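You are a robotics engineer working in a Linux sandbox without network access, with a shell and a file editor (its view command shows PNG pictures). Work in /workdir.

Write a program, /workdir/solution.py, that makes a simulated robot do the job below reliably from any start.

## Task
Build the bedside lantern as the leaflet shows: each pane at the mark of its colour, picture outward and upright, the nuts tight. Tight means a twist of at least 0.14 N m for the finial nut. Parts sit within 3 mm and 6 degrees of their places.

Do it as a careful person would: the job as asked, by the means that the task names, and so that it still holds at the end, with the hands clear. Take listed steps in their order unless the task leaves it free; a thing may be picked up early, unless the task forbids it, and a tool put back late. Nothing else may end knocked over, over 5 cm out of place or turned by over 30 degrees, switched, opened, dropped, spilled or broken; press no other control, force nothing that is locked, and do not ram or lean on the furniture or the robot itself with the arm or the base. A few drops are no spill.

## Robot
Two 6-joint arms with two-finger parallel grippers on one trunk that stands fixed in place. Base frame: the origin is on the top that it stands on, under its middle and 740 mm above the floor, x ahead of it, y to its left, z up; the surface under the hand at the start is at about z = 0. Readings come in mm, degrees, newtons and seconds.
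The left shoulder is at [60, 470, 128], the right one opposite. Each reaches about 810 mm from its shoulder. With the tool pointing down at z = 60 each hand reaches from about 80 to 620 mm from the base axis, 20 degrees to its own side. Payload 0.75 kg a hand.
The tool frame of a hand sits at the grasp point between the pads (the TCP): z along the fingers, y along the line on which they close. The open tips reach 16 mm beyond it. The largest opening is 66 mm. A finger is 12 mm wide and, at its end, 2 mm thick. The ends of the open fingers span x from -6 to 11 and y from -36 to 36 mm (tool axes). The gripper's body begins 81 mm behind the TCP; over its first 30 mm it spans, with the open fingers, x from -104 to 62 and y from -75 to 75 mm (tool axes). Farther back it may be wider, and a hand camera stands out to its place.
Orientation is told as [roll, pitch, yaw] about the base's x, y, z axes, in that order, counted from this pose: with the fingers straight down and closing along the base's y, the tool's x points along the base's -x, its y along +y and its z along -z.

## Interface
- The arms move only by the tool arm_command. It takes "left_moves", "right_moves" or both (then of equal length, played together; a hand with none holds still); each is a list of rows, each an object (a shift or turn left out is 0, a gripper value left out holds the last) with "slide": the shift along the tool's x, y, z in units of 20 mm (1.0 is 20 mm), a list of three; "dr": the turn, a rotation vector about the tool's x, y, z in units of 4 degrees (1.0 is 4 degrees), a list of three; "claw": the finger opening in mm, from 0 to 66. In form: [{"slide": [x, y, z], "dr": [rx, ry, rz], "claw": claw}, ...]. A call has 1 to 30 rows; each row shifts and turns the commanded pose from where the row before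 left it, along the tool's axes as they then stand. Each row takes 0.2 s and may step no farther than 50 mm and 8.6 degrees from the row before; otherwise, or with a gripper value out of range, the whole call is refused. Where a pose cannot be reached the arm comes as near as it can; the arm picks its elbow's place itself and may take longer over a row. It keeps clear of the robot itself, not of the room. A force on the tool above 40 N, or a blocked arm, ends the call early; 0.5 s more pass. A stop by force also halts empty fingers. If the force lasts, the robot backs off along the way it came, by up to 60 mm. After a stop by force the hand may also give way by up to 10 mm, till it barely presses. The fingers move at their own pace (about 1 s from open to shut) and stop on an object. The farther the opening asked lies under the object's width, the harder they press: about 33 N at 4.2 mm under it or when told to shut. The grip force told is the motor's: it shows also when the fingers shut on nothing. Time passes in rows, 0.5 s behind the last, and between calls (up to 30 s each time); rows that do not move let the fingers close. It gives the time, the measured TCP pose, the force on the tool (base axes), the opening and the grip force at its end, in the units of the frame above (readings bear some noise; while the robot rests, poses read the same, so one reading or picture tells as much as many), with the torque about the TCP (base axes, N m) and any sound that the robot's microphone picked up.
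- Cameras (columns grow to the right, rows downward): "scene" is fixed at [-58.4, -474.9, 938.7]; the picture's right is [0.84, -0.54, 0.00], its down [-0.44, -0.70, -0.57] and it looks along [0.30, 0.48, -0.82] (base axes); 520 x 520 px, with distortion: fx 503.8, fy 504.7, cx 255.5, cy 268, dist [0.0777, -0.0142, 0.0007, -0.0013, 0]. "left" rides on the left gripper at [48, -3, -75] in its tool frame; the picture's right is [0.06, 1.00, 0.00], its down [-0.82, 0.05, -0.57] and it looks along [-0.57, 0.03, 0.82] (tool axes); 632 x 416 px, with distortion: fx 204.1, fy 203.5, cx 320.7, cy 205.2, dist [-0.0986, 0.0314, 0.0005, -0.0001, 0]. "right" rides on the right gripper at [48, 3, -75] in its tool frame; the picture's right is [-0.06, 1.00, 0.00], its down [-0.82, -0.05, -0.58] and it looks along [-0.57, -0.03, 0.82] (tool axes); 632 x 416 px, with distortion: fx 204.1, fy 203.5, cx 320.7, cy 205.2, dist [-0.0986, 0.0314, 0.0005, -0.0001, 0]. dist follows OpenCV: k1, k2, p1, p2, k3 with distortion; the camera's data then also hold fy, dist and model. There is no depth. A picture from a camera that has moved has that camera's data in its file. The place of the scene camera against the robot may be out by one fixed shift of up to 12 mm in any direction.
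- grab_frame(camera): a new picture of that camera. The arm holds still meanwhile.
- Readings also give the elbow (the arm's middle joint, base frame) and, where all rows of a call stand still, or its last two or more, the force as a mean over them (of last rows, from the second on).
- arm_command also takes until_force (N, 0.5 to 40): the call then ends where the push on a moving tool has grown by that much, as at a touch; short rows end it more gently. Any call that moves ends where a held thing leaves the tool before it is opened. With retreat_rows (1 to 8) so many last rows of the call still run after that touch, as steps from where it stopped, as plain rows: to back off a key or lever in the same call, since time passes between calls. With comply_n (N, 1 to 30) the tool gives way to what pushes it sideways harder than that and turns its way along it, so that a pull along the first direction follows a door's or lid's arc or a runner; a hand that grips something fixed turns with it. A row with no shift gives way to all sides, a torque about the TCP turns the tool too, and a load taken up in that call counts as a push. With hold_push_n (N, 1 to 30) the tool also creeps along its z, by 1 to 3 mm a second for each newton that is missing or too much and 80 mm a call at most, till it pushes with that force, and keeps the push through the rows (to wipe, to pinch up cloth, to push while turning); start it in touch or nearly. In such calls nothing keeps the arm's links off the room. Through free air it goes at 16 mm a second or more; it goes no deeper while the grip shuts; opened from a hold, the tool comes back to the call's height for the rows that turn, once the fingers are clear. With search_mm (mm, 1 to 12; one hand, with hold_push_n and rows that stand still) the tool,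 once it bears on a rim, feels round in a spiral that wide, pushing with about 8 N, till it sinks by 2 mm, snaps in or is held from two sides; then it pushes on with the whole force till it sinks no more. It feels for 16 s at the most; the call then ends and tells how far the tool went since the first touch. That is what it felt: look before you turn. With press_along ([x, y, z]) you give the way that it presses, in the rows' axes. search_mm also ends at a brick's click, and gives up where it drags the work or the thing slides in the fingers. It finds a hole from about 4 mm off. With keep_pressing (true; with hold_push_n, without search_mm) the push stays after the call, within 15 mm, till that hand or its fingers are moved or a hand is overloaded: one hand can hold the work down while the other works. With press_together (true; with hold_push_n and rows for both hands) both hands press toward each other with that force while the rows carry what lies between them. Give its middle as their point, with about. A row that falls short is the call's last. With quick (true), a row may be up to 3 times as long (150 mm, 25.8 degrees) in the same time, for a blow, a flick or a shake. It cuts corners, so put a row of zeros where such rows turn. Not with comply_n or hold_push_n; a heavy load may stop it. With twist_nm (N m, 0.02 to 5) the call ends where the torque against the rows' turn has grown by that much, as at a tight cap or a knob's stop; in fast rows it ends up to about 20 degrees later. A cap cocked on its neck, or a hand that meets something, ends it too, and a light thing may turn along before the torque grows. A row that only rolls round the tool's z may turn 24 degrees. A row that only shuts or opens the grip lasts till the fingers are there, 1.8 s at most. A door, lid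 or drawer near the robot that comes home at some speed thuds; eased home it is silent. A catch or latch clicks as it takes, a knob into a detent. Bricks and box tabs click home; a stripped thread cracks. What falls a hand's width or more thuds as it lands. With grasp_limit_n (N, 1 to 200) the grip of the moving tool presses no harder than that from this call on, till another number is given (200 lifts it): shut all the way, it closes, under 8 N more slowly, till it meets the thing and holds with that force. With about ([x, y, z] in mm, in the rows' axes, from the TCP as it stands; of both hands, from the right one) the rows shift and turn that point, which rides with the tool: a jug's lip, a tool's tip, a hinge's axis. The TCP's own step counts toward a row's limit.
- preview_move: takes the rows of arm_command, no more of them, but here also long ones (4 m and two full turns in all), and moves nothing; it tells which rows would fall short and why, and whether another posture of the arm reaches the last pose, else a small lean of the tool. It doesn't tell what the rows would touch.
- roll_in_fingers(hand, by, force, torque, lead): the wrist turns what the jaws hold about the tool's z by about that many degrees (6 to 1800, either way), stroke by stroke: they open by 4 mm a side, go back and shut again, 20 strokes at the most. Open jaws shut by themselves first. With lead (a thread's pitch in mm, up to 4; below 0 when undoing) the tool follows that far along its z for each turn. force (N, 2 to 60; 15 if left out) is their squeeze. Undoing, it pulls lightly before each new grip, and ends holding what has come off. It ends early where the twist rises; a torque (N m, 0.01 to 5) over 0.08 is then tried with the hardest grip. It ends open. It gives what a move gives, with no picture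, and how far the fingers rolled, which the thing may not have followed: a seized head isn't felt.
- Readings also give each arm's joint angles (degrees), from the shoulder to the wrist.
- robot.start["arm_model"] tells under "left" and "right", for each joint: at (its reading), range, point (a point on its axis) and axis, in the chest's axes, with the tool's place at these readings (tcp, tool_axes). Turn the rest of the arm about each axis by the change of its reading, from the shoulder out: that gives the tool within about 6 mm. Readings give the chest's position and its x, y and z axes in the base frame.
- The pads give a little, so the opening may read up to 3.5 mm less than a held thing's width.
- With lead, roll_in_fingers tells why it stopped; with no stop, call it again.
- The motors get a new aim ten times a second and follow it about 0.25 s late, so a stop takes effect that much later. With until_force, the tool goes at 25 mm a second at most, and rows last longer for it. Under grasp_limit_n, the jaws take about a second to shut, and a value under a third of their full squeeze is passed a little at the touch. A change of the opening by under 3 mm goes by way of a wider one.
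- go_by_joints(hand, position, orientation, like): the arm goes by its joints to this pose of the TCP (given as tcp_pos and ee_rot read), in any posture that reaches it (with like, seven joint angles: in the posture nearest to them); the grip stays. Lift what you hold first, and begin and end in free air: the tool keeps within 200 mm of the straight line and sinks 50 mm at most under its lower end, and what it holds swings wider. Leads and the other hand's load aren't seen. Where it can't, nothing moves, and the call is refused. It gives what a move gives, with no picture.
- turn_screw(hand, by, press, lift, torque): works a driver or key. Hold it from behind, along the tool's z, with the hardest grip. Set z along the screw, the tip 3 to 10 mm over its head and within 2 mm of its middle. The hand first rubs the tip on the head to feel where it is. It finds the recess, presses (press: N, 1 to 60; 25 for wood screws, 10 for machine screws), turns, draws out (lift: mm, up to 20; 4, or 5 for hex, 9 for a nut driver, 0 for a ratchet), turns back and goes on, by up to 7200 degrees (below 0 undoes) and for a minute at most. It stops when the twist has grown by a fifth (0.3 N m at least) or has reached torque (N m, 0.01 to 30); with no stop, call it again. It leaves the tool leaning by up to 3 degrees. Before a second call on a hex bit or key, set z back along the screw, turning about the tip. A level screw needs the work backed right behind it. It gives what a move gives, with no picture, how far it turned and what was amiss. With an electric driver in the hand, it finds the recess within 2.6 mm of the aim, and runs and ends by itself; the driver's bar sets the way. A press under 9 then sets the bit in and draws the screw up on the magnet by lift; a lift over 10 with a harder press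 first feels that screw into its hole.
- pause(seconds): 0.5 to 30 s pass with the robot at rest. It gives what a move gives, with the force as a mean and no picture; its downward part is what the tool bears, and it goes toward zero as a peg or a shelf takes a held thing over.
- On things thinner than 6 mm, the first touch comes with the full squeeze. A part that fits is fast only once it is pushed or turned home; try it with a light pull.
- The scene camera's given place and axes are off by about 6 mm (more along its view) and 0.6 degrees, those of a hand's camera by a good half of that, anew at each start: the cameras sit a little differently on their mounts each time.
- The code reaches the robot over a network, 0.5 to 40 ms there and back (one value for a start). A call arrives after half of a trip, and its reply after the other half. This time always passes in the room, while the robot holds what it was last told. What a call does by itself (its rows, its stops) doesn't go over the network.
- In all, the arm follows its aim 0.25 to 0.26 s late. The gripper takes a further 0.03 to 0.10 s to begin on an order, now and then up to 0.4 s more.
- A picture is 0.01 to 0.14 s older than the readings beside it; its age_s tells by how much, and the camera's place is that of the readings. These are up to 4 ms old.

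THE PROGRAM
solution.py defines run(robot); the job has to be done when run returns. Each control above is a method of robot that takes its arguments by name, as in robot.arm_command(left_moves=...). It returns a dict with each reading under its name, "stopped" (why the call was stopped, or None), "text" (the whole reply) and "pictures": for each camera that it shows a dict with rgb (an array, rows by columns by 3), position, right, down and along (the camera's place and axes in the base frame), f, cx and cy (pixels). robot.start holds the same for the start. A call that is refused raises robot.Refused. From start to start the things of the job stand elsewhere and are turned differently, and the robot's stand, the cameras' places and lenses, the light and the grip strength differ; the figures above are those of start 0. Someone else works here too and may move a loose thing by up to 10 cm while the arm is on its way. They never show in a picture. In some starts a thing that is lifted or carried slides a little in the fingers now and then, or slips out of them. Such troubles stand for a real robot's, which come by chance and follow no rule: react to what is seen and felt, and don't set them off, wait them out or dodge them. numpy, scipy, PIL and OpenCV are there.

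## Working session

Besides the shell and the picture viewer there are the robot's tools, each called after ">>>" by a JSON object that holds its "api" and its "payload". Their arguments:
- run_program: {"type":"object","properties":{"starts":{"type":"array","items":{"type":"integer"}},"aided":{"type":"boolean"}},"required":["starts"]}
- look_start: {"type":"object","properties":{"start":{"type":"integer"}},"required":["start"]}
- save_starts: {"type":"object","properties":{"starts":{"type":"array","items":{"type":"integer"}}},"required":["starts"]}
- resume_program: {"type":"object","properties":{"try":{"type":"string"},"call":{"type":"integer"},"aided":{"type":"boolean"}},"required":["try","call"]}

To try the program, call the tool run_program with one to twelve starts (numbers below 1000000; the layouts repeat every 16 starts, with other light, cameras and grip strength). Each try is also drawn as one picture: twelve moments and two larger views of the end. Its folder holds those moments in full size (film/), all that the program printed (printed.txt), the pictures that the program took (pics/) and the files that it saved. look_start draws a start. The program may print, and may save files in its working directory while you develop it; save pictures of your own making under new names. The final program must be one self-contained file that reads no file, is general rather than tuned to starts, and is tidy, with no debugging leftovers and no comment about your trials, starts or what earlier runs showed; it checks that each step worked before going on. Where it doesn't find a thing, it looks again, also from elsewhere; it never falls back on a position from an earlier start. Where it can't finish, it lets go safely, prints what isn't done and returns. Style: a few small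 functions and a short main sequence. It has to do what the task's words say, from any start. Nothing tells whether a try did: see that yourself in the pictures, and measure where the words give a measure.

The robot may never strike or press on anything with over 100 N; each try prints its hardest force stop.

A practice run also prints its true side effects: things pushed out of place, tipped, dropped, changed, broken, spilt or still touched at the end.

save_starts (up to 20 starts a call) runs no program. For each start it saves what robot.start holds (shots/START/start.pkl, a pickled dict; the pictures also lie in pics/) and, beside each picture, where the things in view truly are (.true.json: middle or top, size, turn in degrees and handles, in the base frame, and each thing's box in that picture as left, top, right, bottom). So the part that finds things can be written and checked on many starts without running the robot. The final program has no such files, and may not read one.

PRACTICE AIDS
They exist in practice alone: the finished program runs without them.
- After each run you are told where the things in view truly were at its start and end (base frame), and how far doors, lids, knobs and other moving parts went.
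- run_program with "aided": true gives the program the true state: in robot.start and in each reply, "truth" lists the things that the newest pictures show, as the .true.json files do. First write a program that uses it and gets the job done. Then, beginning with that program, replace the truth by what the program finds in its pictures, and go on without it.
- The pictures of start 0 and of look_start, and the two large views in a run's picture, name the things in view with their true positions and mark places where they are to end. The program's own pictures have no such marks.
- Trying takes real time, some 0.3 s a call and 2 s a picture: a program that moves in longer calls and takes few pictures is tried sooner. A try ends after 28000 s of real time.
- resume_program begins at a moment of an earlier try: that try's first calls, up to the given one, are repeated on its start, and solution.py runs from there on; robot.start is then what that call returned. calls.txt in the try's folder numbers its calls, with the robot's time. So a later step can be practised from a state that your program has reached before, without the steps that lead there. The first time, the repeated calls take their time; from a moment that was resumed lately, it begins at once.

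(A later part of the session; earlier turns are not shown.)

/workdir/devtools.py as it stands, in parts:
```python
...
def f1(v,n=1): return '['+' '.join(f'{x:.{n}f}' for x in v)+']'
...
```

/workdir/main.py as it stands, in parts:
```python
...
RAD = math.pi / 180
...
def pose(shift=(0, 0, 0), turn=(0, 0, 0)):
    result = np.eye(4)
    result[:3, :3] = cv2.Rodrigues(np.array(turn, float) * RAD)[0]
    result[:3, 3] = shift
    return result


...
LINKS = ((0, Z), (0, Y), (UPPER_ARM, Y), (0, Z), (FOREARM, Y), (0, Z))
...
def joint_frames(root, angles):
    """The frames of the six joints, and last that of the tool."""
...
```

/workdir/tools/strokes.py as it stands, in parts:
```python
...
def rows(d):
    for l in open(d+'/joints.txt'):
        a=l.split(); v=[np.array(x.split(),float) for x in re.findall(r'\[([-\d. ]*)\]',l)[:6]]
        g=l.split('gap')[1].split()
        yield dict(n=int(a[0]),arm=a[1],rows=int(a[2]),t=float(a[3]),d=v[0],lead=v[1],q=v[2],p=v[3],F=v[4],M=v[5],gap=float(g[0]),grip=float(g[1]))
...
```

```bash
cd /workdir && cat src/g_handle.py src/h_steps.py
```

```text
# ---------------------------------------------------------------- picking and placing

def holds(arm, thing):
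    return abs(arm.gap + 1.2 - thing.grasp.width) < min(thing.grasp.width / 2, 4)


def check_hold(arm, thing, guided=False):
    """Measures from both hands how the thing sits in the fingers, where it may have slid or, unless guided, swung."""
    if not holds(arm, thing):
        raise Mishap(f"the {thing.name} is not between the fingers")
    photos, pad = [arm.photo(), arm.other.photo()], arm.tool.world @ pose(PAD)
    down, swing = unit(-pad[2, :3] * (1, 0, 1)), 6 * (thing.shape.radius > 40 and not guided)
    freedom = adjoint(inv(thing.world) @ pad) @ np.transpose([[*4 * down, 0, 0, 0], [0, 0, 0, *swing * Y]])

    def fit(slide, angle, cov):
        shares, frame = joint_fit(photos, thing, pad @ pose(slide * down, angle * Y) @ inv(pad) @ thing.world, cov)
        return sum(share - 0.35 for share in shares) - 0.002 * (slide + abs(angle)), frame

    found, frame = max((fit(slide, angle, spread(SNUG) + freedom @ freedom.T)
                        for slide in (0, 12, 24) if slide < thing.shape.radius / 2 for angle in {0, *leans(2.5 * swing)}), key=first)
    if found > fit(0, 0, spread(SNUG))[0] + 0.15:
        thing.put(arm.tool, inv(arm.tool.world) @ frame, SNUG)
    thing.loosen(np.divide(SNUG, 2))
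    look(photos[0], [thing])
    if thing.shape is PANE:  # its own hand sees it only edge on
        thing.loosen((0, swing / 6, 1, swing / 6, 0, 0))
    look(photos[1], [thing])


def take_hold(arm, thing, grasp, place):
    """Closes the fingers on the thing where it rests."""
    def hand(height):
        return shifted(thing.world @ grasp.tool, height * Z)

    thing.grasp = grasp
    thing.put(place.parent, place.local, (1, 1, 1, 0.7, 0.7, 1), place.depth)
    top = height_over_pads(thing.shape, thing.world, hand(0))
    arm.travel(hand(top + HOVER), grasp.opening)
    for height in (top + 20, top + 10, 8):
        if height != top + 10:
            photo = arm.photo()
            look(photo)
            if look(photo, [thing]).get(thing, 1) < 0.3:
                raise Mishap(f"the {thing.name} is not where it was")
        arm.slide(hand(height))
    for _ in range(4):
        arm.steer(pose(PAD), hand(0) @ pose(PAD), 1)
        if (height := arm.tool.world[2, 3] - hand(0)[2, 3]) < 1.2:
            break
        arm.shift(-height * Z)
    arm.grip(0)
    place.local = thing.local
    centred = unpose(inv(arm.tool.world) @ hand(0)) * (1, 0, 1, 0, 1, 0)
    thing.put(arm.tool, nudged(np.eye(4), centred) @ inv(grasp.tool), (0.8, 0.8, 0.8, 1, 1, 1))


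def move_along(arm, thing, place, height):
    """Moves the held thing along its guides to a height over its place. Gives how far over that it stays."""
    arm.shift((height - place.offset(thing)[2]) * place.parent.world[:3, 2])
    return place.offset(thing)[2] - height


def draw_out(arm, thing, place, height=HOVER):
    """Lifts the held thing straight out of its guides."""
    arm.relax()
    while (rest := place.depth + height - place.offset(thing)[2]) > 6:
        if move_along(arm, thing, place, place.offset(thing)[2] + min(rest, 30)) < -22 or arm.reply["stopped"]:
            raise Mishap(f"the {thing.name} does not come free")


def watch(arm, thing, target, poses):
    """Brings the idle arm's camera to where it sees the held thing from the side, clear of the other arm's poses."""
    busy = [part for tool in poses for part in arm.other.body(arm.other.solve(tool), 66)]
    across, best = heading(poses[0][:3, 1]), 30 if thing.shape is PANE else 70
    azimuths = (-45, -60, -30, -90, -120) if arm.side > 0 else (135, 120, 45, 60, 30, 90)
    azimuths = sorted(azimuths, key=lambda azimuth: abs(abs((azimuth - across + 90) % 180 - 90) - best) + 4 * azimuths.index(azimuth))
    for azimuth, distance, dip in itertools.product(azimuths, (220, 280, 340), (20, 35)):
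        view = gaze(arm, target, azimuth, dip, distance)
        if (arm.reaches(view) and gap_among(arm.body(arm.solve(view), 66), busy) > 45
                and arm.clearance(arm.solve(view), 66) > 20 and arm.route(view, 66)):
            return arm.travel(view, 66)


def observe(arm, thing, place):
    """Looks from both hands at what stands around the thing's place."""
    parent = place.parent
    around = [part for part in arm.scene.things if part.parent is parent and norm(part.local[:2, 3] - place.local[:2, 3]) < 140]
    if parent.shape is BASE:
        parent.loosen((1, 1, 0.1, 0.1, 0.1, 0.5))
        around.append(parent)
    found = [look(arm.photo(), around), look(arm.other.photo(), [*around, thing])]
    if parent.shape is BASE and max(shares.get(parent, 0) for shares in found) < 0.3:
        raise Mishap("the base is not where it was")


def lower(arm, thing, place, goal, free_force):
    """Lowers the held thing step by step to a height over its place. Tells if it got there without resistance."""
    lag, wiggled = 0, False
    while (height := place.offset(thing)[2]) > goal + 1:
        lag += move_along(arm, thing, place, max(goal - 1, height - np.clip(height / 2, 3, 22)))
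        if lag > 16 or (lag > 3 and arm.force[2] > free_force + 5) or arm.reply["stopped"]:
            if wiggled or height < 2.5 or not place.depth:
                return False
            arm.wiggle()
            lag, wiggled = lag - height + place.offset(thing)[2], True
    return True


def insert(arm, thing, place, aside):
    """One try to lower the held thing into its guides, aiming a little aside. Tells if it is home."""
    depth, free_force = place.depth, 5
    observe(arm, thing, place)
    check_hold(arm, thing)
    for height in (22, 14, 8):
        if place.offset(thing)[2] > depth + height:
            arm.slide(place.above(depth + height) @ inv(thing.local))
            free_force = max(free_force, arm.force[2])
    observe(arm, thing, place)
    for height in (3, -1.5):
        arm.steer(thing.local, place.above(depth, aside))
        move_along(arm, thing, place, depth + height)
    for goal in [depth - step for step in (5, 16) if depth - step > 8] + [-10]:
        free = lower(arm, thing, place, goal, free_force)
        observe(arm, thing, place)
        check_hold(arm, thing, guided=place.offset(thing)[2] < depth / 2)
        if not free or tilt(inv(place.above(0)) @ thing.world) > 3:
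            break
    offset = abs(place.offset(thing))
    return offset[2] < 2.8 and norm(offset[:2]) < 4 if depth else offset[2] < 8


def set_down(arm, thing, place):
    """Brings the held thing to rest at a place, and sees that it is home."""
    def hand(height):
        return place.above(height) @ inv(thing.local)

    depth, aside = place.depth, np.zeros(3)
    if place.parent.shape is BASE and place.local[2, 3] + depth + HOVER < ROD_TOP:
        arm.travel(arm.raised(hand(depth + HOVER), 110))
        observe(arm, thing, place)
    arm.travel(hand(depth + HOVER))
    if depth:
        poses = [hand(height) @ pose(turn=roll * Z) for height in (0, depth / 2, depth + HOVER)
                 for roll in range(0, 360, 45 if thing.shape is NUT else 360)]
        watch(arm.other, thing, place.above(depth + 15)[:3, 3], poses)
    for attempt in range(6):
        if attempt:
            aside = aside / 2 - place.offset(thing).clip(-0.6, 0.6) * (1, 1, 0)
            draw_out(arm, thing, place, 28)
        if insert(arm, thing, place, aside):
            return
    raise Mishap(f"the {thing.name} does not go in")


def release(arm, thing, place):
    """Lets go and draws the hand away."""
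    arm.relax()
    arm.grip(thing.grasp.opening)
    if thing.parent is arm.tool:
        thing.put(place.parent, place.local, (0.5, 0.5, 1, 0.4, 0.4, 1.5), place.depth)
    start = arm.tool.world
    for height in (10, max(height_over_pads(thing.shape, thing.world, start), 0) + 30):
        arm.slide(shifted(start, height * Z))


def back_off(arm, thing, start, end):
    """After a mishap: puts the thing back, or else on a free spot, if it is still held, and frees the hand."""
    if thing.parent is arm.tool and holds(arm, thing):
        spots = sorted((easiest_hold(thing, arm, thing.grasp, spot) for spot in free_spots(thing)), key=first)
        for place in [start] + [spot for effort, spot in spots[:3] if effort < np.inf]:
            with contextlib.suppress(Mishap):
                draw_out(arm, thing, end if norm(end.offset(thing)[:2]) < 30 else start)
                start = place
                set_down(arm, thing, place)
                break
    release(arm, thing, start)


def bring(arms, base, thing, seats, stops=(), finish=None):
    """Mounts the thing on one of the seats, with new grips at stops as needed, and tries again after a mishap."""
    failed = []
    for _ in range(8):
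        loose = thing.parent is thing.scene.table
        if loose:
            locate(arms, thing)
        reached = [seat for seat in seats if seat.has(thing)]
        arm, grasp, start, end, last = plan(arms, thing, reached or seats, [*stops, *(free_spots(thing) if loose else ())], failed)
        try:
            arm.other.park()
            take_hold(arm, thing, grasp, start)
            if not reached:
                draw_out(arm, thing, start)
                check_hold(arm, thing)
                set_down(arm, thing, end)
            if last and finish:
                finish(arm, thing, end)
            release(arm, thing, end)
            if last:
                return end
        except Mishap as mishap:
            print(f"Trying again: {mishap}.")
            failed.append((arm, grasp))
            back_off(arm, thing, start, end)
            locate(arms, base)
            if thing.parent is not thing.scene.table:
                locate(arms, thing)
    raise Failure(f"the {thing.name} could not be mounted")


# ---------------------------------------------------------------- the steps of the leaflet

SIDES = [pose(turn=90 * k * Z) for k in range(4)]
FRAME_SEAT, NUT_SINK, THREAD, TIGHT = SOCKET + POST_HEIGHT, 3.5, 0.87, 0.185
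FRAME_TOP = FRAME_SEAT + FRAME_HEIGHT
SLAB = Shape([box((-80, -80, 5), (80, 80, BASE_TOP))], spacing=10)


def work_site(arms, base):
    """The nearest place to which the base can slide so that it stands firm and an arm can turn each nut."""
    scene = base.scene

    def drawback(shift):
        rods = moved(shifted(base.world, shift), np.vstack(fourfold([(PITCH, PITCH, 0)])))
        reach = max(min(norm((rod - arm.root[:3, 3])[:2]) for arm in arms) for rod in rods)
        overhang = (abs(moved(inv(scene.board), rods)[:, :2]) - BOARD_SIZE / 2).max()
        aside = norm(rods.mean(0)[:2] - (225, 8))
        return 2 * max(reach - 512, 0) + 3 * max(overhang + 6, 0) + 0.4 * aside + 0.05 * norm(shift) + 8 * shift.any()

    def room(shift):
        others = [thing for thing in scene.things if base not in (thing, thing.parent) and thing.parent is not arms[0].tool
                  and thing.parent is not arms[1].tool]
        return min(gap_between(SLAB, shifted(base.world, shift), thing.shape, thing.world) for thing in others)

    shifts = [np.array([x, y, 0]) for x in range(-160, 161, 8) for y in range(-96, 97, 8)]
    return next(base.world[:3, 3] + shift for shift in sorted(shifts, key=drawback) if not shift.any()
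                or all(room(share * shift) > min(18, room(0 * shift) - 1 + 15 * share) for share in np.linspace(1, 0.1, 7)))


def slide_base(arm, candle, seat):
    """Slides the base toward the work site by the seated candle, as far as it goes easily."""
    base, ways = seat.parent, []
    site = work_site((arm, arm.other), base)
    while (way := (site - base.world[:3, 3]) * (1, 1, 0)) @ way > 6 ** 2 and norm(seat.offset(candle)[:2]) < 4:
        ways.append(norm(way))
        if len(ways) > 4 and ways[-5] - ways[-1] < 8:
            break
        arm.other.park()
        before, height = candle.world[:3, 3], seat.offset(candle)[2]
        level = height + (-1 if height > 1.5 else np.clip((arm.force[2] - 4) / 4, 0, 2))
        arm.slide(shifted(seat.above(0), unit(way) * min(norm(way), 12) + level * Z) @ inv(candle.local))
        base.local = shifted(base.local, (candle.world[:3, 3] - before) * (1, 1, 0))
        base.loosen((3, 3, 1, 1, 1, 2))
        look(arm.photo(), [base, candle])
    if ways and norm(seat.offset(candle)) > 2.5:
        draw_out(arm, candle, seat)
        set_down(arm, candle, seat)


def hover_over(arm, seat):
    """Keeps the hand plumb over a nut, with the fingertips a little clear of the frame."""
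    base = seat.parent
    for _ in range(5):
        tool = inv(base.world) @ arm.tool.world
        error, lean = FRAME_TOP + 21.5 - tool[2, 3], np.cross(tool[:3, 2], -Z) / RAD
        if abs(error) < 2.3 and norm(lean) < 2:
            return
        arm.slide(base.world @ pose(tool[:3, 3] + 0.7 * error * Z, lean) @ pose(-tool[:3, 3]) @ tool)


def new_stroke(arm, nut, seat, thread):
    """Lets go of a nut that has this much thread left, winds the wrist back and takes the nut again."""
    base = seat.parent
    arm.grip(36)
    nut.put(base, shifted(seat.local, (FRAME_TOP + max(thread, 0) - seat.local[2, 3]) * Z), SNUG)
    hover_over(arm, seat)
    arm.roll(-160)
    base.loosen((1.5, 1.5, 0.1, 0.05, 0.05, 1))
    look(arm.photo(), [base, nut])
    hover_over(arm, seat)
    grip = arm.tool.world @ pose((1.5, 0, 10))
    arm.steer(pose((1.5, 0, 10)), shifted(grip, nut.world[:3, 3] - grip[:3, 3]), 0.8)
    arm.grip(0)
    if not holds(arm, nut):
        raise Mishap("the nut is not between the fingers")


def tighten(arm, nut, seat):
    """Turns the nut down in strokes of the last joint, quickly at first, then feeling for its resistance."""
    thread, twists = min(seat.offset(nut)[2] + seat.local[2, 3] - FRAME_TOP, 5.2), [0, 0, 0]
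    arm.relax()
    for _ in range(12):
        extra = np.zeros(4)
        while arm.aim[5] < 159 and extra[-4:].mean() < TIGHT and sum(extra[-10:] > 0.12) < 8:
            step = min(320 if thread > 2.2 else 5 if extra[-3:].max() > 0.08 else 15, 160 - arm.aim[5])
            if not arm.roll(arm.aim[5] + step) or not holds(arm, nut):
                break
            thread -= step / 360 * THREAD
            twists.append(arm.twist)
            extra = np.r_[extra, arm.twist - np.percentile(twists, 30)]
        else:
            if arm.aim[5] < 159 and thread < 1.5:
                nut.put(seat.parent, shifted(seat.local, (FRAME_TOP - seat.local[2, 3]) * Z), SNUG)
                return
        new_stroke(arm, nut, seat, thread)
    raise Mishap("a nut turns without getting tight")


def farthest_first(arm, seats):
    return sorted(seats, key=lambda seat: -norm(seat.above(0)[:3, 3] - arm.root[:3, 3]))


def mount_candle(arms, base, candle):
    bring(arms, base, candle, [Place(base, pose(SOCKET * Z), BASE_TOP - SOCKET, plumb=True)], finish=slide_base)


def mount_posts(arms, base, posts):
    rods = farthest_first(arms[0], [Place(base, side @ pose((PITCH, PITCH, SOCKET)), ROD_TOP - SOCKET) for side in SIDES])
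    for index, post in enumerate(posts):
        bring(arms, base, post, [rods[index]], rods[index + 1:])


def mount_panes(arms, base, panes):
    panes = {Place(base, side @ pose((PITCH, 0, BASE_TOP)), FRAME_SEAT - BASE_TOP): pane for side, pane in zip(SIDES, panes)}
    slots = farthest_first(arms[0], panes)
    for index, slot in enumerate(slots):
        bring(arms, base, panes[slot], [slot], [stop.turned(angle) for stop in slots[index + 1:] for angle in (0, 180)])


def mount_frame(arms, base, frame):
    bring(arms, base, frame, [Place(base, pose(FRAME_SEAT * Z), ROD_TOP - FRAME_SEAT)])


def mount_nuts(arms, base, nuts):
    rods = [Place(base, side @ pose((PITCH, PITCH, ROD_TOP - NUT_SINK)), NUT_SINK, plumb=True) for side in SIDES]
    ledges = [Place(base, side @ pose((PITCH + 3, 0, FRAME_TOP + 1))) for side in SIDES]
    for nut in nuts:
        done = bring(arms, base, nut, rods, ledges, tighten)
        rods = [rod for rod in rods if norm(rod.local[:3, 3] - done.local[:3, 3]) > 1]


def mount_roof(arms, base, roof):
    bring(arms, base, roof, [Place(base, pose((FRAME_TOP - 6) * Z), 6)])


def take_stock(arms):
    """Finds the base and, in the leaflet's order, the parts for each step."""
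    scene = arms[0].scene
    base, photos = Node(scene, scene.table, pose((0, 0, -500)), shape=BASE, name="base"), []
    for _ in range(2):
        photos += survey(arms)
        if find_base(photos, base):
            break
    else:
        raise Failure("the base is not to be found")
    posts, panes, frame = find_jig(photos, scene)
    roof, candle = find_loose(photos, scene, ROOF, "roof"), find_loose(photos, scene, CANDLE, "candle")
    nuts = [find_loose(photos, scene, NUT, "nut") for _ in SIDES]
    return base, (candle, posts, panes, frame, nuts, roof)


STEPS = {"candle": mount_candle, "posts": mount_posts, "panes": mount_panes, "top frame": mount_frame,
         "nuts": mount_nuts, "roof": mount_roof}


def wake(robot):
    """Both arms, raised clear of whatever may stand on the table."""
    scene = Scene()
    arms = [Arm(robot, scene, name) for name in ("left", "right")]
    for arm, other in (arms, arms[::-1]):
        arm.other = other
        arm.slide(arm.raised(arm.tool.world, max(0, 260 - arm.tool.world[2, 3])))
    return arms


def run(robot):
    arms, to_do = wake(robot), list(STEPS)
    try:
        base, parts = take_stock(arms)
        for (name, step), part in zip(STEPS.items(), parts):
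            step(arms, base, part)
            to_do.remove(name)
        print("The lantern is built.")
    except (Failure, robot.Refused) as failure:
        print(f"Stopped: {failure}. Not done: {', '.join(to_do)}.")
    for arm in arms:
        with contextlib.suppress(Mishap, robot.Refused):
            arm.park()
```

```bash
cd /workdir && cat devtools.py tools/replay.py tools/lg.sh tools/strokes.py tools/dry.py build.sh
```

```text
import sys,pickle,json,time,glob,traceback
sys.path[:0]=['/workdir','/workdir/tools']
import main as M
from main import *
np.set_printoptions(suppress=True,linewidth=200,precision=2)
def draw(photo,things,sc=2,flip=True):
    s=photo.arm.scene; im=cv2.resize((255*(photo.rgb/255.)**.7).astype(np.uint8)[...,::-1],None,fx=sc,fy=sc,interpolation=cv2.INTER_CUBIC); eye=photo.eye
    for t in things:
        E=s.visible_edges(photo,t,t.world)
        for u in photo.pixels(moved(inv(eye)@t.world,E[:,0])): cv2.circle(im,tuple(np.int32(((u+.5)*sc-.5)*16)),10,(0,255,0),-1,cv2.LINE_AA,4)
    return im[::-1,::-1].copy() if flip else im
class Fake:
    def __init__(s,i): s.start=pickle.load(open(f'/workdir/shots/{i}/start.pkl','rb'))
def sd(scene,a,b):
    e=inv(adjoint(a.world))@(a.twists()-b.twists()); return np.sqrt(np.diag(e@scene.cov@e.T))
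TRUTH={}; RECORD=[None]
class Rec:
    """counts calls, so that a state can be saved for resume_program"""
    def __init__(s,robot,n=0): s.__dict__['r']=robot; s.__dict__['n']=[n]
    def __getattr__(s,k):
        if k in('start','Refused'): return getattr(s.r,k)
        def call(**kw):
            s.n[0]+=1; r=getattr(s.r,k)(**kw)
            if RECORD[0]: pickle.dump((k,kw,{a:b if a!='pictures' else {c:{e:f for e,f in d.items() if e!='rgb'} for c,d in b.items()} for a,b in r.items() if a not in('truth','text')}),RECORD[0]); RECORD[0].flush()
            if k=='grab_frame' and r.get('truth'): TRUTH['now']=r['truth']
            if k=='go_by_joints': log(s.n[0],'  go_by_joints',kw['hand'],r['stopped'],'clock',r['clock'])
            return r
        return call
SHAPES={v:k for k,v in vars(M).items() if isinstance(v,Shape)}
def shape_named(n): return getattr(M,n) if isinstance(n,str) else jaws(n)
def save(name,robot,state):
    import copyreg
    copyreg.pickle(Rec,lambda o:(int,()))
    copyreg.pickle(Shape,lambda o:(shape_named,(SHAPES.get(o,66),)))
    for a in state['arms']: a.reply={k:v for k,v in a.reply.items() if k!='pictures'}
    pickle.dump(dict(state,n=robot.n[0]),open(name+'.pkl','wb')); log('saved',name,'at call',robot.n[0])
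def load(path,robot=None):
    st=pickle.load(open(path,'rb'))
    for a in st['arms']: a.robot=robot
    if robot: robot.n[0]=st['n']
    return st
LOG=[None]
def log(*a):
    if LOG[0] is None: LOG[0]=open('log.txt','w')
    print(*a,file=LOG[0],flush=True)
def f1(v,n=1): return '['+' '.join(f'{x:.{n}f}' for x in v)+']'
def true_of(t):
    c=moved(t.world,t.shape.middle); T=[x for x in TRUTH.get('now',()) if x['name'].endswith(t.name.split()[-1])]
    if not T: return ''
    x=min(T,key=lambda x:norm(x['centre']-c)); return f"true{f1(x['centre'],0)}y{x.get('yaw')}t{x.get('tilt')} d{f1(x['centre']-c,0)}"
def hook(robot,st,pictures=True):
    look0,carry0,plan0,play0,inspect0,site0,bring0=M.look,M.move_along,M.plan,M.Arm.play,M.inspect,M.work_site,M.bring
    def look(photo,things=None):
        sc=photo.arm.scene; before={t:inv(photo.eye)@t.world for t in sc.things}; r=look0(photo,things)
        log(robot.n[0],' look',photo.arm.name[0],*[f"{t.name.replace(' pane','')}:{v:.2f}/{norm(unpose(inv(before[t])@inv(photo.eye)@t.world)[:3]):.1f}" for t,v in r.items()])
        if pictures and 'parts' in st: cv2.imwrite(f'o{robot.n[0]:04d}{photo.arm.name[0]}.jpg',draw(photo,list(r)),[cv2.IMWRITE_JPEG_QUALITY,80])
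        return r
    def carry(arm,thing,place,h):
        r=carry0(arm,thing,place,h); log(robot.n[0],'  along',round(h,1),'at',f1(place.offset(thing)),f1(unpose(inv(place.above(0))@thing.world)[3:]),'F',f1(arm.force,0),'gap',arm.gap,arm.reply['stopped'] or ''); return r
    def plan(arms,t,*a,**k):
        t0=time.process_time(); r=plan0(arms,t,*a,**k); lean=round(tilt(r[1].tool@pose(turn=180*Y)))*np.sign(r[1].tool[2,0])
        log(robot.n[0],'PLAN',t.name,f1(t.world[:3,3],0),r[0].name,'lean',lean,'effort',[round(easiest_hold(t,r[0],r[1],p)[0]) for p in r[2:4]],'to',f1(r[3].above(0)[:3,3],0),'last' if r[4] else 'STOP',round(time.process_time()-t0,1),'s'); return r
    def inspect(arms,t):
        r=inspect0(arms,t); log(robot.n[0],'INSPECT',t.name,r,f1(t.world[:3,3]),'tilt',round(tilt(t.world)),true_of(t)); return r
    def site(arms,b):
        r=site0(arms,b); log('SITE',f1(r),'from',f1(unpose(b.world))); return r
    def bring(arms,base,t,*a,**k):
        r=bring0(arms,base,t,*a,**k); st['done']=st.get('done',0)+1; log(robot.n[0],'DONE',t.name,'t',arms[0].reply['clock'],'cpu',round(time.process_time()),'base',f1(unpose(base.world))); save('s%02d'%st['done'],robot,st); return r
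    J=open('joints.txt','w')
    def play(arm,path,*a,**k):
        a0,q0=arm.aim,arm.joints.angles; r=play0(arm,path,*a,**k)
        print(robot.n[0],arm.name[0],len(path),f"{arm.reply['clock']:.1f}",'d',f1(arm.aim-a0,2),'lead',f1(arm.aim-arm.joints.angles,2),'q',f1(arm.joints.angles,0),'p',f1(arm.tool.world[:3,3]),'F',f1(arm.force,0),'M',f1(arm.reply[arm.name+'_moment'],2),'gap',arm.gap,arm.reply[arm.name+'_grip_force'],*[l for l in arm.reply['text'].split('\n') if not l.startswith(('left_','right_','clock','chest','left joints','right joints','stops so far'))],file=J,flush=True)
        if not r: log(robot.n[0],'STOPPED',arm.name,arm.reply['stopped'])
        return r
    M.look,M.move_along,M.plan,M.Arm.play,M.inspect,M.work_site,M.bring=look,carry,plan,play,inspect,site,bring
    for n in ('take_hold','set_down','release','watch','check_hold','tighten','slide_base','back_off','new_stroke'):
        def wrap(f,n=n):
            def g(arm,*a,**k):
                try: r=f(arm,*a,**k)
                except Failure as e: log(robot.n[0],'MISHAP in',n,e); raise
                t=a[0]; log(robot.n[0],n.upper(),arm.name[0],'t',arm.reply['clock'],'gap',arm.gap,f1(arm.tool.world[:3,3]),*((f1(unpose(t.local@t.grasp.tool if t.parent is arm.tool else t.local)),true_of(t)) if isinstance(t,Node) else ())); return r
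            return g
        setattr(M,n,wrap(getattr(M,n)))
    insert0,steer0,wiggle0=M.insert,M.Arm.steer,M.Arm.wiggle
    def insert(arm,t,place,aside):
        log(robot.n[0],'INSERT',t.name,arm.name[0],'aside',f1(aside)); r=insert0(arm,t,place,aside)
        log(robot.n[0],'INSERTED' if r else 'NOTIN',t.name,'depth',place.depth,'at',f1(place.offset(t)),f1(unpose(inv(place.above(0))@t.world)[3:]),true_of(t)); return r
    def steer(arm,local,target,*a):
        n=robot.n[0]; steer0(arm,local,target,*a); log(robot.n[0],'  steer',robot.n[0]-n,'moves, left',f1(unpose(inv(target)@arm.tool.world@local)))
    def wiggle(arm):
        wiggle0(arm); log(robot.n[0],'  WIGGLE F',f1(arm.force,0))
    M.insert,M.Arm.steer,M.Arm.wiggle=insert,steer,wiggle
    stock0=M.take_stock
    def take_stock(arms):
        st['arms']=arms; r=stock0(arms); st['base'],st['parts']=r; log(robot.n[0],'STOCK',*[t.name+f1(t.world[:3,3],0) for t in arms[0].scene.things]); save('s00',robot,st); return r
    M.take_stock=take_stock
@contextlib.contextmanager
def guard(robot,st):
    try: yield
    except Exception as e:
        tb=e.__traceback__; loc={}
        while tb:
            loc.update({k:v for k,v in tb.tb_frame.f_locals.items() if isinstance(v,(np.ndarray,Node,Arm,Grasp,Place,float))}); tb=tb.tb_next
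        log(traceback.format_exc()); print('CRASH',repr(e)); save('crash',robot,dict(st,loc=loc))
def explain(a,way,claw=66):
    sc=a.scene; held=a.held
    for p,q_ in zip(way,way[1:]):
      for q in np.linspace(p,q_,6):
        body=a.body(q,claw); body+=[(t.shape,body[0][1]@t.local) for t in held]
        obs=[(t.shape,t.world,t.name) for t in sc.things if t not in held]+[(*f,SHAPES[f[0]]) for i,f in enumerate(sc.fixtures)]+[(*b,'other') for b in a.other.body(a.other.joints.angles,a.other.gap)]
        g=sorted((round(gap_between(*b,*o[:2])),i,o[2]) for o in obs for i,b in enumerate(body))
        print(f1(body[0][1][:3,3],0),f1(q,0),g[:3])
def full(robot):
    RECORD[0]=open('replies.pkl','wb'); pickle.dump(robot.start,RECORD[0]); open('main_copy.txt','w').write(open('/workdir/main.py').read())
    robot=Rec(robot); st={}; hook(robot,st)
    with guard(robot,st): M.run(robot)
    log('END',robot.n[0],'cpu',round(time.process_time()))
"""replay(run, upto): re-runs the program of a run on its recorded replies; raises Done after call `upto`."""
import sys,pickle,os,types,cv2,numpy as np
def use_old(run):
    m=types.ModuleType('main'); sys.modules['main']=m; exec(compile(open(f'/workdir/runs/{run}/main_copy.txt').read(),f'/workdir/runs/{run}/main_copy.txt','exec'),m.__dict__); return m
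class Done(BaseException): pass
def records(run):
    f=open(f'/workdir/runs/{run}/replies.pkl','rb'); st=pickle.load(f); R=[]
    while True:
        try: R.append(pickle.load(f))
        except EOFError: return st,R
class Tape:
    class Refused(Exception): pass
    def __init__(s,run,n=0,upto=10**9,strict=True):
        s.run=run; s.start,s.R=records(run); s.n=[n]; s.upto=upto; s.strict=strict
        d=f'/workdir/runs/{run}/pics/'; F=sorted((f for f in os.listdir(d) if f.endswith('.png') and not f.startswith('000_')),key=lambda f:int(f.split('_')[0]))
        s.files=dict(zip([i+1 for i,x in enumerate(s.R) if x[0]=='grab_frame'],[d+f for f in F]))
    def __reduce__(s): return (int,())
    def __getattr__(s,k):
        if k.startswith('_'): raise AttributeError(k)
        def call(**kw):
            if s.n[0]>=min(s.upto,len(s.R)): raise Done
            k0,kw0,r=s.R[s.n[0]]; s.n[0]+=1; r=dict(r,text='')
            assert not s.strict or (k0==k and kw0.keys()==kw.keys()),('diverged',s.n[0],k,k0)
            if k0=='grab_frame':
                c=kw0['camera']; r['pictures']={c:dict(r['pictures'][c],rgb=cv2.imread(s.files[s.n[0]])[...,::-1].copy())}
            return r
        return call
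def locals_at(tb):
    out={}
    while tb: out[tb.tb_frame.f_code.co_name]=dict(tb.tb_frame.f_locals); tb=tb.tb_next
    return out
def replay(run,upto,M):
    t=Tape(run,0,upto)
    try: M.run(t)
    except Done as e: return t,locals_at(e.__traceback__)
    return t,None
#!/bin/bash
# lg.sh run from to [grep -v pattern]
awk -v a=$2 -v b=$3 '$1>=a && $1<=b' /workdir/runs/$1/log.txt | grep -v "${4:-zzzz}" | sed 's/post:[0-9./]* \?//g; s/candle:[0-9./]* \?//; s/ gap [0-9.]* $//; s/  */ /g; s/-0\.0/0/g' | cut -c1-160
import sys,re,numpy as np
def rows(d):
    for l in open(d+'/joints.txt'):
        a=l.split(); v=[np.array(x.split(),float) for x in re.findall(r'\[([-\d. ]*)\]',l)[:6]]
        g=l.split('gap')[1].split()
        yield dict(n=int(a[0]),arm=a[1],rows=int(a[2]),t=float(a[3]),d=v[0],lead=v[1],q=v[2],p=v[3],F=v[4],M=v[5],gap=float(g[0]),grip=float(g[1]))
if __name__=='__main__':
  R=list(rows(sys.argv[1])); lo,hi=(int(sys.argv[2]),int(sys.argv[3])) if len(sys.argv)>2 else (0,1e9)
  i=0
  while i<len(R):
    r=R[i]; roll=lambda r:abs(r['d'][:5]).max()<.011 and r['d'][5]>1
    if roll(r) and lo<=r['n']<=hi:
        j=i
        while j<len(R) and roll(R[j]): j+=1
        S=R[i:j]; Mz=[s['M'][2] for s in S]; nx=R[min(j+1,len(R)-1)]
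        print(r['n'],r['arm'],len(S),'p0',r['p'].round(),'dp',(S[-1]['p']-r['p']).round(1),'Fz %.0f..%.0f'%(r['F'][2],S[-1]['F'][2]),'gap %.1f..%.1f'%(min(s['gap'] for s in S),max(s['gap'] for s in S)),'Mz med %.2f max %.2f'%(np.median(Mz),max(Mz)),'last',*Mz[-4:],'back',(nx['p']-S[-1]['p']).round())
        i=j
    else: i+=1
import sys; sys.path[:0]=['/workdir','/workdir/tools']
from devtools import *
import io
with contextlib.redirect_stdout(io.StringIO()): from layouts import things
LIE={(1,'nut'):(116,-27),(4,'nut'):(116,-92),(13,'nut'):(116,13),(2,'candle'):(90,-178),(4,'candle'):(90,175),(12,'candle'):(90,-175),(10,'candle'):(17,177),(2,'roof'):(11,-90),(4,'roof'):(9,-175),(13,'roof'):(8,-87),(15,'roof'):(7,-88)}
class Bot:
    class Refused(Exception): pass
    def __init__(s,i):
        s.start=Fake(i).start; s.r={k:v for k,v in s.start.items() if k!='pictures'}; s.r['stopped']=None; s.width=0; s.n=0; s.t=0; s.turn=0
        s.T={h:pose(s.r[h+'_tcp_pos'],Rotation.from_euler('xyz',s.r[h+'_ee_rot'],degrees=True).as_rotvec(degrees=True))@pose(turn=180*Y) for h in('left','right')}
    def arm_command(s,**k):
        (n,rows),=k.items(); h=n[:-6]; s.n+=1; s.t+=.5+.2*len(rows)
        for r in rows:
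            assert norm(r['slide'])*20<50 and (norm(r['dr'])*4<8.6 or (norm(r['dr'][:2])<1e-4 and abs(r['dr'][2])*4<24)),r
            s.T[h]=s.T[h]@pose(np.array(r['slide'])*20,np.array(r['dr'])*4)
        s.r[h+'_tcp_pos']=s.T[h][:3,3]; s.r[h+'_ee_rot']=Rotation.from_matrix((s.T[h]@pose(turn=180*Y))[:3,:3]).as_euler('xyz',degrees=True)
        s.r[h+'_finger_gap']=r['claw'] or s.width-1.2
        if len(rows)==1 and r['claw']==0 and abs(r['dr'][2])>1: s.turn+=r['dr'][2]*4
        s.r[h+'_moment']=[0,0,max(0,s.turn-2150)*.008]
        return dict(s.r)
    def go_by_joints(s,**k): return dict(s.r)
def stock(i):
    def take_stock(arms):
        sc=arms[0].scene; M.survey(arms); T=things(i)
        if i==12: T.append(dict(name='battery candle',centre=[28,65,19],tilt=90,yaw=92,foot_top_z=[0,38]))
        g=lambda n:[t for t in T if t['name'].endswith(n)]
        c=g('frame')[0]['centre']; jig=Node(sc,sc.table,pose((c[0]-65,c[1]+205,0))); sc.board=jig.world; sc.fixtures+=[(x,jig.world) for x in(BOARD,RACKS,LEAFLET)]
        b=g('base')[0]; base=Node(sc,sc.table,pose((*b['centre'][:2],9),(b['yaw']+90)*Z),shape=BASE,name='base')
        posts=[Node(sc,jig,p,shape=POST,name='post') for p in POSTS_IN_JIG]; panes=[Node(sc,jig,PANES_IN_JIG[k],shape=PANE,name=n+' pane') for k,n in zip((1,2,3,0),MARKS)]
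        frame=Node(sc,jig,FRAME_IN_JIG,shape=FRAME,name='frame')
        def loose(n,sh,mid):
            o=[]
            for t in g(n):
                P=pose(turn=t['yaw']*Z)
                if t['tilt']>5: a,h=LIE[i,n]; P=pose(turn=a*np.cross(Z,pose(turn=h*Z)[:3,0]))@P
                o.append(Node(sc,sc.table,pose(t['centre'])@P@pose(-mid*Z),shape=sh,name=n))
            return o
        return base,(loose('candle',CANDLE,29)[0],posts,panes,frame,loose('nut',NUT,12),loose('roof',ROOF,22)[0])
    return take_stock
M.Arm.allowance=lambda a,q:np.zeros(6); M.Arm.photo=lambda a:a; M.measure_mount=lambda p:0
M.look=lambda p,things=None:{t:1 for t in things or ()}
M.best_fit=lambda p,t,g,s:(1,t.world)
M.joint_fit=lambda p,t,f,c:([1,1] if np.allclose(f,t.world) else [0,0],f)
along0=M.move_along
def along_(a,t,p,h):
    along0(a,t,p,max(h,0 if p.depth else -1)); return p.offset(t)[2]-h
M.move_along=along_
def inspect_(arms,t):
    m=moved(t.world,t.shape.middle); a=min(arms,key=lambda a:norm(m-a.root[:3,3])); n=len(M.photos_of(a,m,150+t.shape.radius))
    if n<3: OUT.append(f'(views {n})')
    return True
M.inspect=inspect_
plan0,watch0,site0,slide0=M.plan,M.watch,M.work_site,M.Arm.slide
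def plan_(arms,t,*a):
    t0=time.process_time(); r=plan0(arms,t,*a); arms[0].robot.width=r[1].width; arms[0].robot.turn=0
    e=sum(easiest_hold(t,r[0],r[1],p)[0] for p in r[2:4]); lean=round(tilt(r[1].tool@pose(turn=180*Y)))*np.sign(r[1].tool[2,0])
    OUT.append(f"{t.name.split()[0][:4]}:{r[0].name[0]}{lean:+.0f}/{e:.0f}"+('' if r[4] else '>'+f1(r[3].above(0)[:3,3],0)+('lie' if tilt(r[3].local)>9 else ''))+(f'({time.process_time()-t0:.0f}s)' if time.process_time()-t0>3 else '')); return r
def watch_(a,*k):
    n=a.robot.n; watch0(a,*k)
    if a.robot.n==n: OUT.append('(NOWATCH)')
def site_(arms,b):
    r=site0(arms,b); OUT.append('site'+f1(r[:2],0)+f1((r-b.world[:3,3])[:2],0)); return r
def slide_(a,T):
    r=slide0(a,T); q=a.joints.angles; c=a.scene.clearance(a.body(q,66)[1:],a.held); o=min(gap_between(*x,*y) for x in a.body(q,66) for y in a.other.body(a.other.joints.angles,66))
    for bad,n in ((c<4,'CLOSE'),(o<20,'ARMS'),(not a.reaches(T),'REACH')):
        if bad and not OUT[-1:]==[n]: OUT.append(n)
    return r
route0=M.Arm.route
def route_(a,T,claw):
    r=route0(a,T,claw)
    if r is None and 'watch' not in sys._getframe(1).f_code.co_name:
        OUT.append('NOWAY'+a.name[0]+sys._getframe(3).f_code.co_name+f1(a.tool.world[:3,3],0)+f1(T[:3,3],0)+'%.0f/%.0f'%(a.clearance(a.joints.angles,claw),a.clearance(a.solve(T),claw)))
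    return r
M.Arm.route=route_
M.plan,M.watch,M.work_site,M.Arm.slide=plan_,watch_,site_,slide_
if __name__=='__main__':
  for i in map(int,sys.argv[1:]):
    OUT=[]; t0=time.process_time(); M.take_stock=stock(i); b=Bot(i); f=io.StringIO()
    with contextlib.redirect_stdout(f): M.run(b)
    print(i,*OUT,'|',f.getvalue().replace('\n',' '),b.n,'calls %.0fs cpu %.0fs'%(b.t,time.process_time()-t0),flush=True)
#!/bin/sh
cd /workdir; cat src/*.py > main.py; python3 -c "import main"
```

```bash
cd /workdir && export OMP_NUM_THREADS=1 && ls /tmp/*.py; cat /tmp/drift.py; python3 tools/strokes.py runs/040_start3 | cut -c1-170
```

```text
/tmp/cal1.py
/tmp/dbg.py
/tmp/drift.py
/tmp/e2.py
/tmp/err.py
/tmp/err2.py
/tmp/feas.py
/tmp/fing.py
/tmp/fing2.py
/tmp/g1.py
/tmp/geo.py
/tmp/h.py
/tmp/j.py
/tmp/l12.py
/tmp/l3.py
/tmp/ls.py
/tmp/m.py
/tmp/mast.py
/tmp/p.py
/tmp/p2.py
/tmp/picks.py
/tmp/pl.py
/tmp/q12.py
/tmp/r12.py
/tmp/t1.py
/tmp/t2.py
/tmp/t3.py
/tmp/t4.py
/tmp/t5.py
/tmp/t6.py
/tmp/t7.py
/tmp/t8.py
/tmp/views.py
import sys; sys.path[:0]=['/workdir','/workdir/tools']
import replay as RP
RUN=sys.argv[1]; M=RP.use_old(RUN)
from devtools import *
tape=RP.Tape(RUN); st=load(f'/workdir/runs/{RUN}/s10.pkl',tape); arms,base=st['arms'],st['base']
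ns0=M.new_stroke; prev={}
def ns(arm,nut,seat,thread):
    ns0(arm,nut,seat,thread)
    rel=inv(arm.joints.world)@nut.world; ax=rel[:3,2]; ecc=moved(rel,(0,0,7)); p=seat.above(0)[:3,3]
    if prev.get('nut') is nut: print(RUN[4:],prev['s'],'-> drift',f1((p-prev['p'])[:2]),'%.1f'%norm((p-prev['p'])[:2]),'yaw %.1f'%(unpose(base.world)[5]-prev['yaw']),flush=True)
    prev.update(nut=nut,p=p,yaw=unpose(base.world)[5],s=f"{tape.n[0]} {arm.name[0]} lean {f1(ax[:2]/RAD)} {norm(ax[:2])/RAD:.1f} ecc {f1(ecc)} gap {arm.gap} F {arm.reply[arm.name+'_grip_force']}")
M.new_stroke=ns
try: M.mount_nuts(arms,base,st['parts'][4])
except (RP.Done,M.Failure): pass
974 r 2 p0 [179. -49. 177.] dp [-0.1 -0.1  0. ] Fz -5..-1 gap 18.9..18.9 Mz med 0.03 max 0.03 last 0.02 0.03 back [-1. -1. -1.]
980 r 1 p0 [177. -49. 176.] dp [0. 0. 0.] Fz 0..0 gap 18.4..18.4 Mz med 0.01 max 0.01 last 0.01 back [ 1. -1.  0.]
985 r 1 p0 [179. -50. 178.] dp [0. 0. 0.] Fz 0..0 gap 15.9..15.9 Mz med 0.04 max 0.04 last 0.04 back [-1.  0.  1.]
994 r 1 p0 [178. -55. 176.] dp [0. 0. 0.] Fz 3..3 gap 18.9..18.9 Mz med 0.03 max 0.03 last 0.03 back [1. 0. 0.]
1001 r 22 p0 [175. -57. 176.] dp [-8.   0.3 -0.3] Fz -0..3 gap 18.9..18.9 Mz med 0.04 max 0.10 last 0.01 0.08 0.07 0.07 back [7. 3. 1.]
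1030 r 22 p0 [168. -55. 177.] dp [ 3.4 -1.6  2.6] Fz 0..-4 gap 17.6..17.8 Mz med 0.04 max 0.09 last 0.06 0.0 -0.02 0.01 back [ 1.  1. -4.]
1060 r 20 p0 [173. -58. 175.] dp [-7.9  4.4 -0.1] Fz -0..-0 gap 14.3..16.2 Mz med 0.05 max 0.10 last 0.04 0.01 0.05 0.03 back [ 6. -4. -0.]
1085 r 18 p0 [172. -57. 175.] dp [-17.6   0.2   0.6] Fz 1..4 gap 13.5..17.0 Mz med 0.14 max 0.24 last 0.24 0.16 0.21 0.1 back [21.  1.  1.]
1190 r 3 p0 [145. -56. 172.] dp [-2.1  1.1 -0.1] Fz -4..-7 gap 17.8..17.8 Mz med 0.31 max 0.34 last 0.22 0.31 0.34 back [-1.  0.  0.]
1241 r 1 p0 [251. -41. 178.] dp [0. 0. 0.] Fz -2..-2 gap 17.8..17.8 Mz med 0.00 max 0.00 last 0.0 back [-1. -0.  0.]
1248 r 1 p0 [251. -46. 179.] dp [0. 0. 0.] Fz 0..0 gap 17.8..17.8 Mz med 0.01 max 0.01 last 0.01 back [-3.  1.  1.]
1254 r 1 p0 [253. -45. 179.] dp [0. 0. 0.] Fz 3..3 gap 18.1..18.1 Mz med 0.01 max 0.01 last 0.01 back [ 0. -1.  0.]
1259 r 22 p0 [253. -46. 180.] dp [ 1.9 -1.5 -0.6] Fz 0..2 gap 18.1..18.4 Mz med 0.03 max 0.06 last 0.02 0.04 0.02 0.03 back [-2.  1.  0.]
1287 r 22 p0 [253. -49. 178.] dp [ 6.1 -4.8  0.4] Fz 2..-0 gap 18.4..18.6 Mz med 0.01 max 0.05 last 0.0 -0.03 0.0 0.0 back [-5.  3.  1.]
1314 r 22 p0 [261. -50. 179.] dp [-1.7  0.5  0. ] Fz 1..0 gap 18.1..18.1 Mz med 0.02 max 0.07 last 0.07 0.07 -0.01 0.01 back [-5.  3.  2.]
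1342 r 23 p0 [259. -50. 178.] dp [ 3.2 -3.  -0.7] Fz 1..2 gap 18.1..18.6 Mz med 0.02 max 0.26 last 0.18 0.17 0.21 0.26 back [ 0. -1.  0.]
1454 l 1 p0 [262.  58. 178.] dp [0. 0. 0.] Fz 0..0 gap 17.8..17.8 Mz med 0.04 max 0.04 last 0.04 back [-0.  1. -0.]
1464 l 1 p0 [261.  59. 177.] dp [0. 0. 0.] Fz -0..-0 gap 17.8..17.8 Mz med 0.00 max 0.00 last 0.0 back [ 0. -0.  0.]
1472 l 1 p0 [261.  61. 177.] dp [0. 0. 0.] Fz -2..-2 gap 17.8..17.8 Mz med 0.09 max 0.09 last 0.09 back [ 0. -1.  1.]
1482 l 1 p0 [265.  59. 178.] dp [0. 0. 0.] Fz -0..-0 gap 18.4..18.4 Mz med -0.01 max -0.01 last -0.01 back [-1.  1.  0.]
1488 l 22 p0 [263.  62. 179.] dp [ 0.1  0.5 -0.7] Fz 2..0 gap 18.4..18.6 Mz med 0.02 max 0.05 last -0.01 0.0 0.02 0.05 back [-0. -0. -0.]
1518 l 22 p0 [263.  64. 178.] dp [ 1.2 -1.4  0. ] Fz 0..-0 gap 18.4..18.6 Mz med 0.03 max 0.06 last 0.02 0.06 0.03 0.0 back [-0.  0.  1.]
1549 l 24 p0 [265.  64. 178.] dp [ 1.9 -0.7  0.2] Fz 0..-0 gap 18.1..18.6 Mz med 0.03 max 0.28 last 0.17 0.2 0.26 0.28 back [ 1.  1. -1.]
1664 l 1 p0 [156.  64. 175.] dp [0. 0. 0.] Fz 3..3 gap 18.9..18.9 Mz med 0.06 max 0.06 last 0.06 back [ 0.  1. -0.]
1669 l 1 p0 [154.  66. 174.] dp [0. 0. 0.] Fz 0..0 gap 18.9..18.9 Mz med 0.03 max 0.03 last 0.03 back [ 3. -0.  1.]
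1676 l 1 p0 [148.  67. 174.] dp [0. 0. 0.] Fz 1..1 gap 18.6..18.6 Mz med 0.05 max 0.05 last 0.05 back [ 4. -2.  1.]
1682 l 1 p0 [145.  64. 174.] dp [0. 0. 0.] Fz 0..0 gap 18.1..18.1 Mz med 0.01 max 0.01 last 0.01 back [ 2. -1.  0.]
1690 l 22 p0 [147.  65. 174.] dp [-6.   0.4 -0.8] Fz 0..2 gap 18.1..18.1 Mz med 0.04 max 0.06 last 0.04 0.05 0.06 0.06 back [ 6. -1. -0.]
1717 l 22 p0 [143.  64. 173.] dp [-1.5  1.8 -0.4] Fz -0..1 gap 18.1..18.4 Mz med 0.02 max 0.06 last 0.03 0.04 0.02 0.05 back [ 0. -2.  1.]
1746 l 20 p0 [144.  66. 174.] dp [-4.8  1.1 -0.4] Fz 0..1 gap 18.1..18.4 Mz med 0.04 max 0.36 last 0.1 0.23 0.3 0.36 back [ 0.  0. -2.]
```

```bash
cd /workdir && export OMP_NUM_THREADS=1 && cat > /tmp/k.py <<'E'
import sys; sys.path[:0]=['/workdir','/workdir/tools']
from devtools import *
from strokes import rows
for run_ in ('040_start3','040_start5','040_start10'):
  for a,side in (('l',1),('r',-1)):
    root=pose((60,470*side,128)); A=[];T=[];L=[]
    for r in rows('runs/'+run_):
        if r['arm']!=a: continue
        fr=joint_frames(root,r['q']); p=fr[-1][:3,3]
        tau=[ (f[:3,:3]@ax)@(np.cross(p-f[:3,3],r['F'])/1000+r['M']) for f,(_,ax) in zip(fr,LINKS)]
        up,fo=np.sin(np.cumsum(r['q'][1:3])*RAD); T.append(tau); L.append(r['lead']); A.append((up,fo,1))
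    T,L,A=map(np.array,(T,L,A))
    out=[]
    for j in range(6):
        X_=np.c_[T[:,j],A]; c=np.linalg.lstsq(X_,L[:,j])[0]; out.append(f1(c,2)+'%.2f'%np.std(X_@c-L[:,j]))
    print(run_,a,*out)
E
python3 /tmp/k.py; ls runs/040_start7/pics | tail -4; n=$(grep -m1 "INSERT nut" runs/040_start7/log.txt | cut -d' ' -f1); tools/lg.sh 040_start7 $((n-12)) $((n+32))
```

```text
040_start3 l [-0.33 0.06 -1.84 1.72]0.23 [-0.16 -0.87 0.89 -1.43]0.60 [-0.22 0.38 -9.64 8.39]0.63 [-0.40 -0.14 1.34 -1.26]0.18 [0.03 -0.38 4.29 -3.75]0.41 [-4.14 0.15 -0.12 0.13]0.28
040_start3 r [-0.54 0.14 -0.39 0.27]0.27 [-0.16 -0.51 -4.52 3.86]0.51 [-0.19 -0.50 2.26 -2.60]0.36 [-0.65 0.00 0.15 -0.21]0.21 [0.04 0.14 -0.89 0.65]0.34 [-5.75 0.08 0.37 -0.45]0.32
040_start5 l [-0.50 0.11 -1.13 0.96]0.25 [-0.24 -0.83 -5.95 5.05]0.46 [-0.13 0.18 -1.87 1.45]0.29 [-0.52 -0.26 1.33 -1.18]0.20 [-0.00 -0.53 2.27 -2.15]0.28 [-3.69 0.47 -3.04 2.68]0.30
040_start5 r [-0.10 0.05 0.54 -0.64]0.16 [-0.16 -0.57 -0.71 0.31]0.46 [-0.18 -0.33 -1.54 0.51]0.40 [-0.33 0.02 0.28 -0.28]0.16 [0.03 0.17 -0.29 0.74]0.35 [-4.85 -0.10 1.45 -1.41]0.37
040_start10 l [-0.03 0.21 -0.85 0.76]0.15 [-0.20 -0.97 -5.87 4.85]0.50 [-0.17 0.22 -3.93 3.33]0.28 [-0.12 -0.03 3.35 -3.17]0.24 [0.10 -0.32 6.58 -6.25]0.35 [-4.07 0.21 -1.49 1.35]0.28
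040_start10 r [-0.45 0.35 -1.20 0.93]0.26 [-0.17 -0.83 -3.54 3.23]0.53 [-0.21 -0.27 0.81 -1.49]0.36 [-0.46 0.14 0.31 -0.35]0.21 [0.07 0.13 0.28 -0.30]0.27 [-4.36 0.27 -0.74 0.40]0.32
998_right.json
998_right.png
999_left.json
999_left.png
747 steer 5 moves, left [1.0 0.5 -0.5 0.5 0.0 -0.4]
748 TAKE_HOLD r t 725.8 gap 19.1 [317.6 -333.4 28.4] [1.6 0.0 0.5 0.0 0.8 0.0] true[311 -335 21]y90.0t0 d[-5 -2 -0]
750 along 30.0 at [0.8 1.0 30.6] [-0.1 0.1 -0.4] F [1 1 -4]
752 look r nut:0.75/0.9
752 look l
752 CHECK_HOLD r t 727.9 gap 19.1 [318.5 -334.0 58.8] [0.5 0 0.4 0 1.5 0.0] true[313 -334 51]y91.0t0 d[-5 0 -1]
755 WATCH l t 738.9 gap 65.9 [186.3 164.7 296.9] [1.0 0 18.9 0.0 -178.5 0.1] true[313 -334 51]y91.0t0 d[128 -274 -163]
755 INSERT nut r aside [0.0 0.0 0.0]
756 look r top frame:0.86/1.5 base:0.82/0.7
757 look l top frame:0.97/0.7 base:0.91/0.2 nut:0.42/0.6
759 look r nut:0.70/0.4
759 look l nut:0.73/0.3
759 CHECK_HOLD r t 735.8 gap 19.1 [184.5 -61.4 220.2] [0.6 0.1 -0.4 0.0 0.9 0] true[181 -61 214]y-31.0t1 d[-4 -0 -0]
763 look r top frame:0.79/0.5 base:0.85/0.5
764 look l top frame:0.95/0.3 base:0.90/0.3 nut:0.80/0.3
764 steer 0 moves, left [0.0 0 9.1 0.6 -0.1 0.0]
765 along 6.5 at [-0.6 0.3 5.8] [0.4 0.0 0] F [1 1 2]
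770 steer 5 moves, left [0.3 -1.3 0.3 0.4 -0.2 -0.1]
771 along 2.0 at [-1.2 0.9 3.7] [0.3 -0.2 -0.1] F [-0 0 2]
772 along 0.7 at [-1.0 0.9 3.2] [0.3 -0.1 -0.1] F [1 1 9]
773 along 0.2 at [-0.8 0.7 3.2] [0.2 0.3 -0.2] F [2 2 12]
774 WIGGLE F [1 2 10]
775 along -3.1 at [0.2 0.0 -0.1] [0.5 0.5 -0.1] F [0 -0 12]
776 look r top frame:0.92/0.1 base:0.92/0.8
777 look l top frame:0.96/0.1 base:0.92/0.2 nut:0.61/0.1
779 look r nut:0.40/0.1
779 look l nut:0.70/0.0
779 CHECK_HOLD r t 753.7 gap 19.1 [181.9 -60.3 177.7] [0.8 0.2 -0.8 0.1 0.7 0.0] true[179 -60 172]y-27.0t0 d[-4 -0 -0]
779 INSERTED nut depth 3.5 at [0.1 -0.5 -0.2] [0.8 0.4 0.0] true[179 -60 172]y-27.0t0 d[-4 -0 -0]
779 SET_DOWN r t 753.7 gap 19.1 [181.9 -60.3 177.7] [0.8 0.2 -0.8 0.1 0.7 0.0] true[179 -60 172]y-27.0t0 d[-4 -0 -0]
785 look r base:0.76/1.6 nut:0.44/2.5
787 steer 2 moves, left [0.5 0.3 -9.0 0.1 -0.2 -0.3]
```

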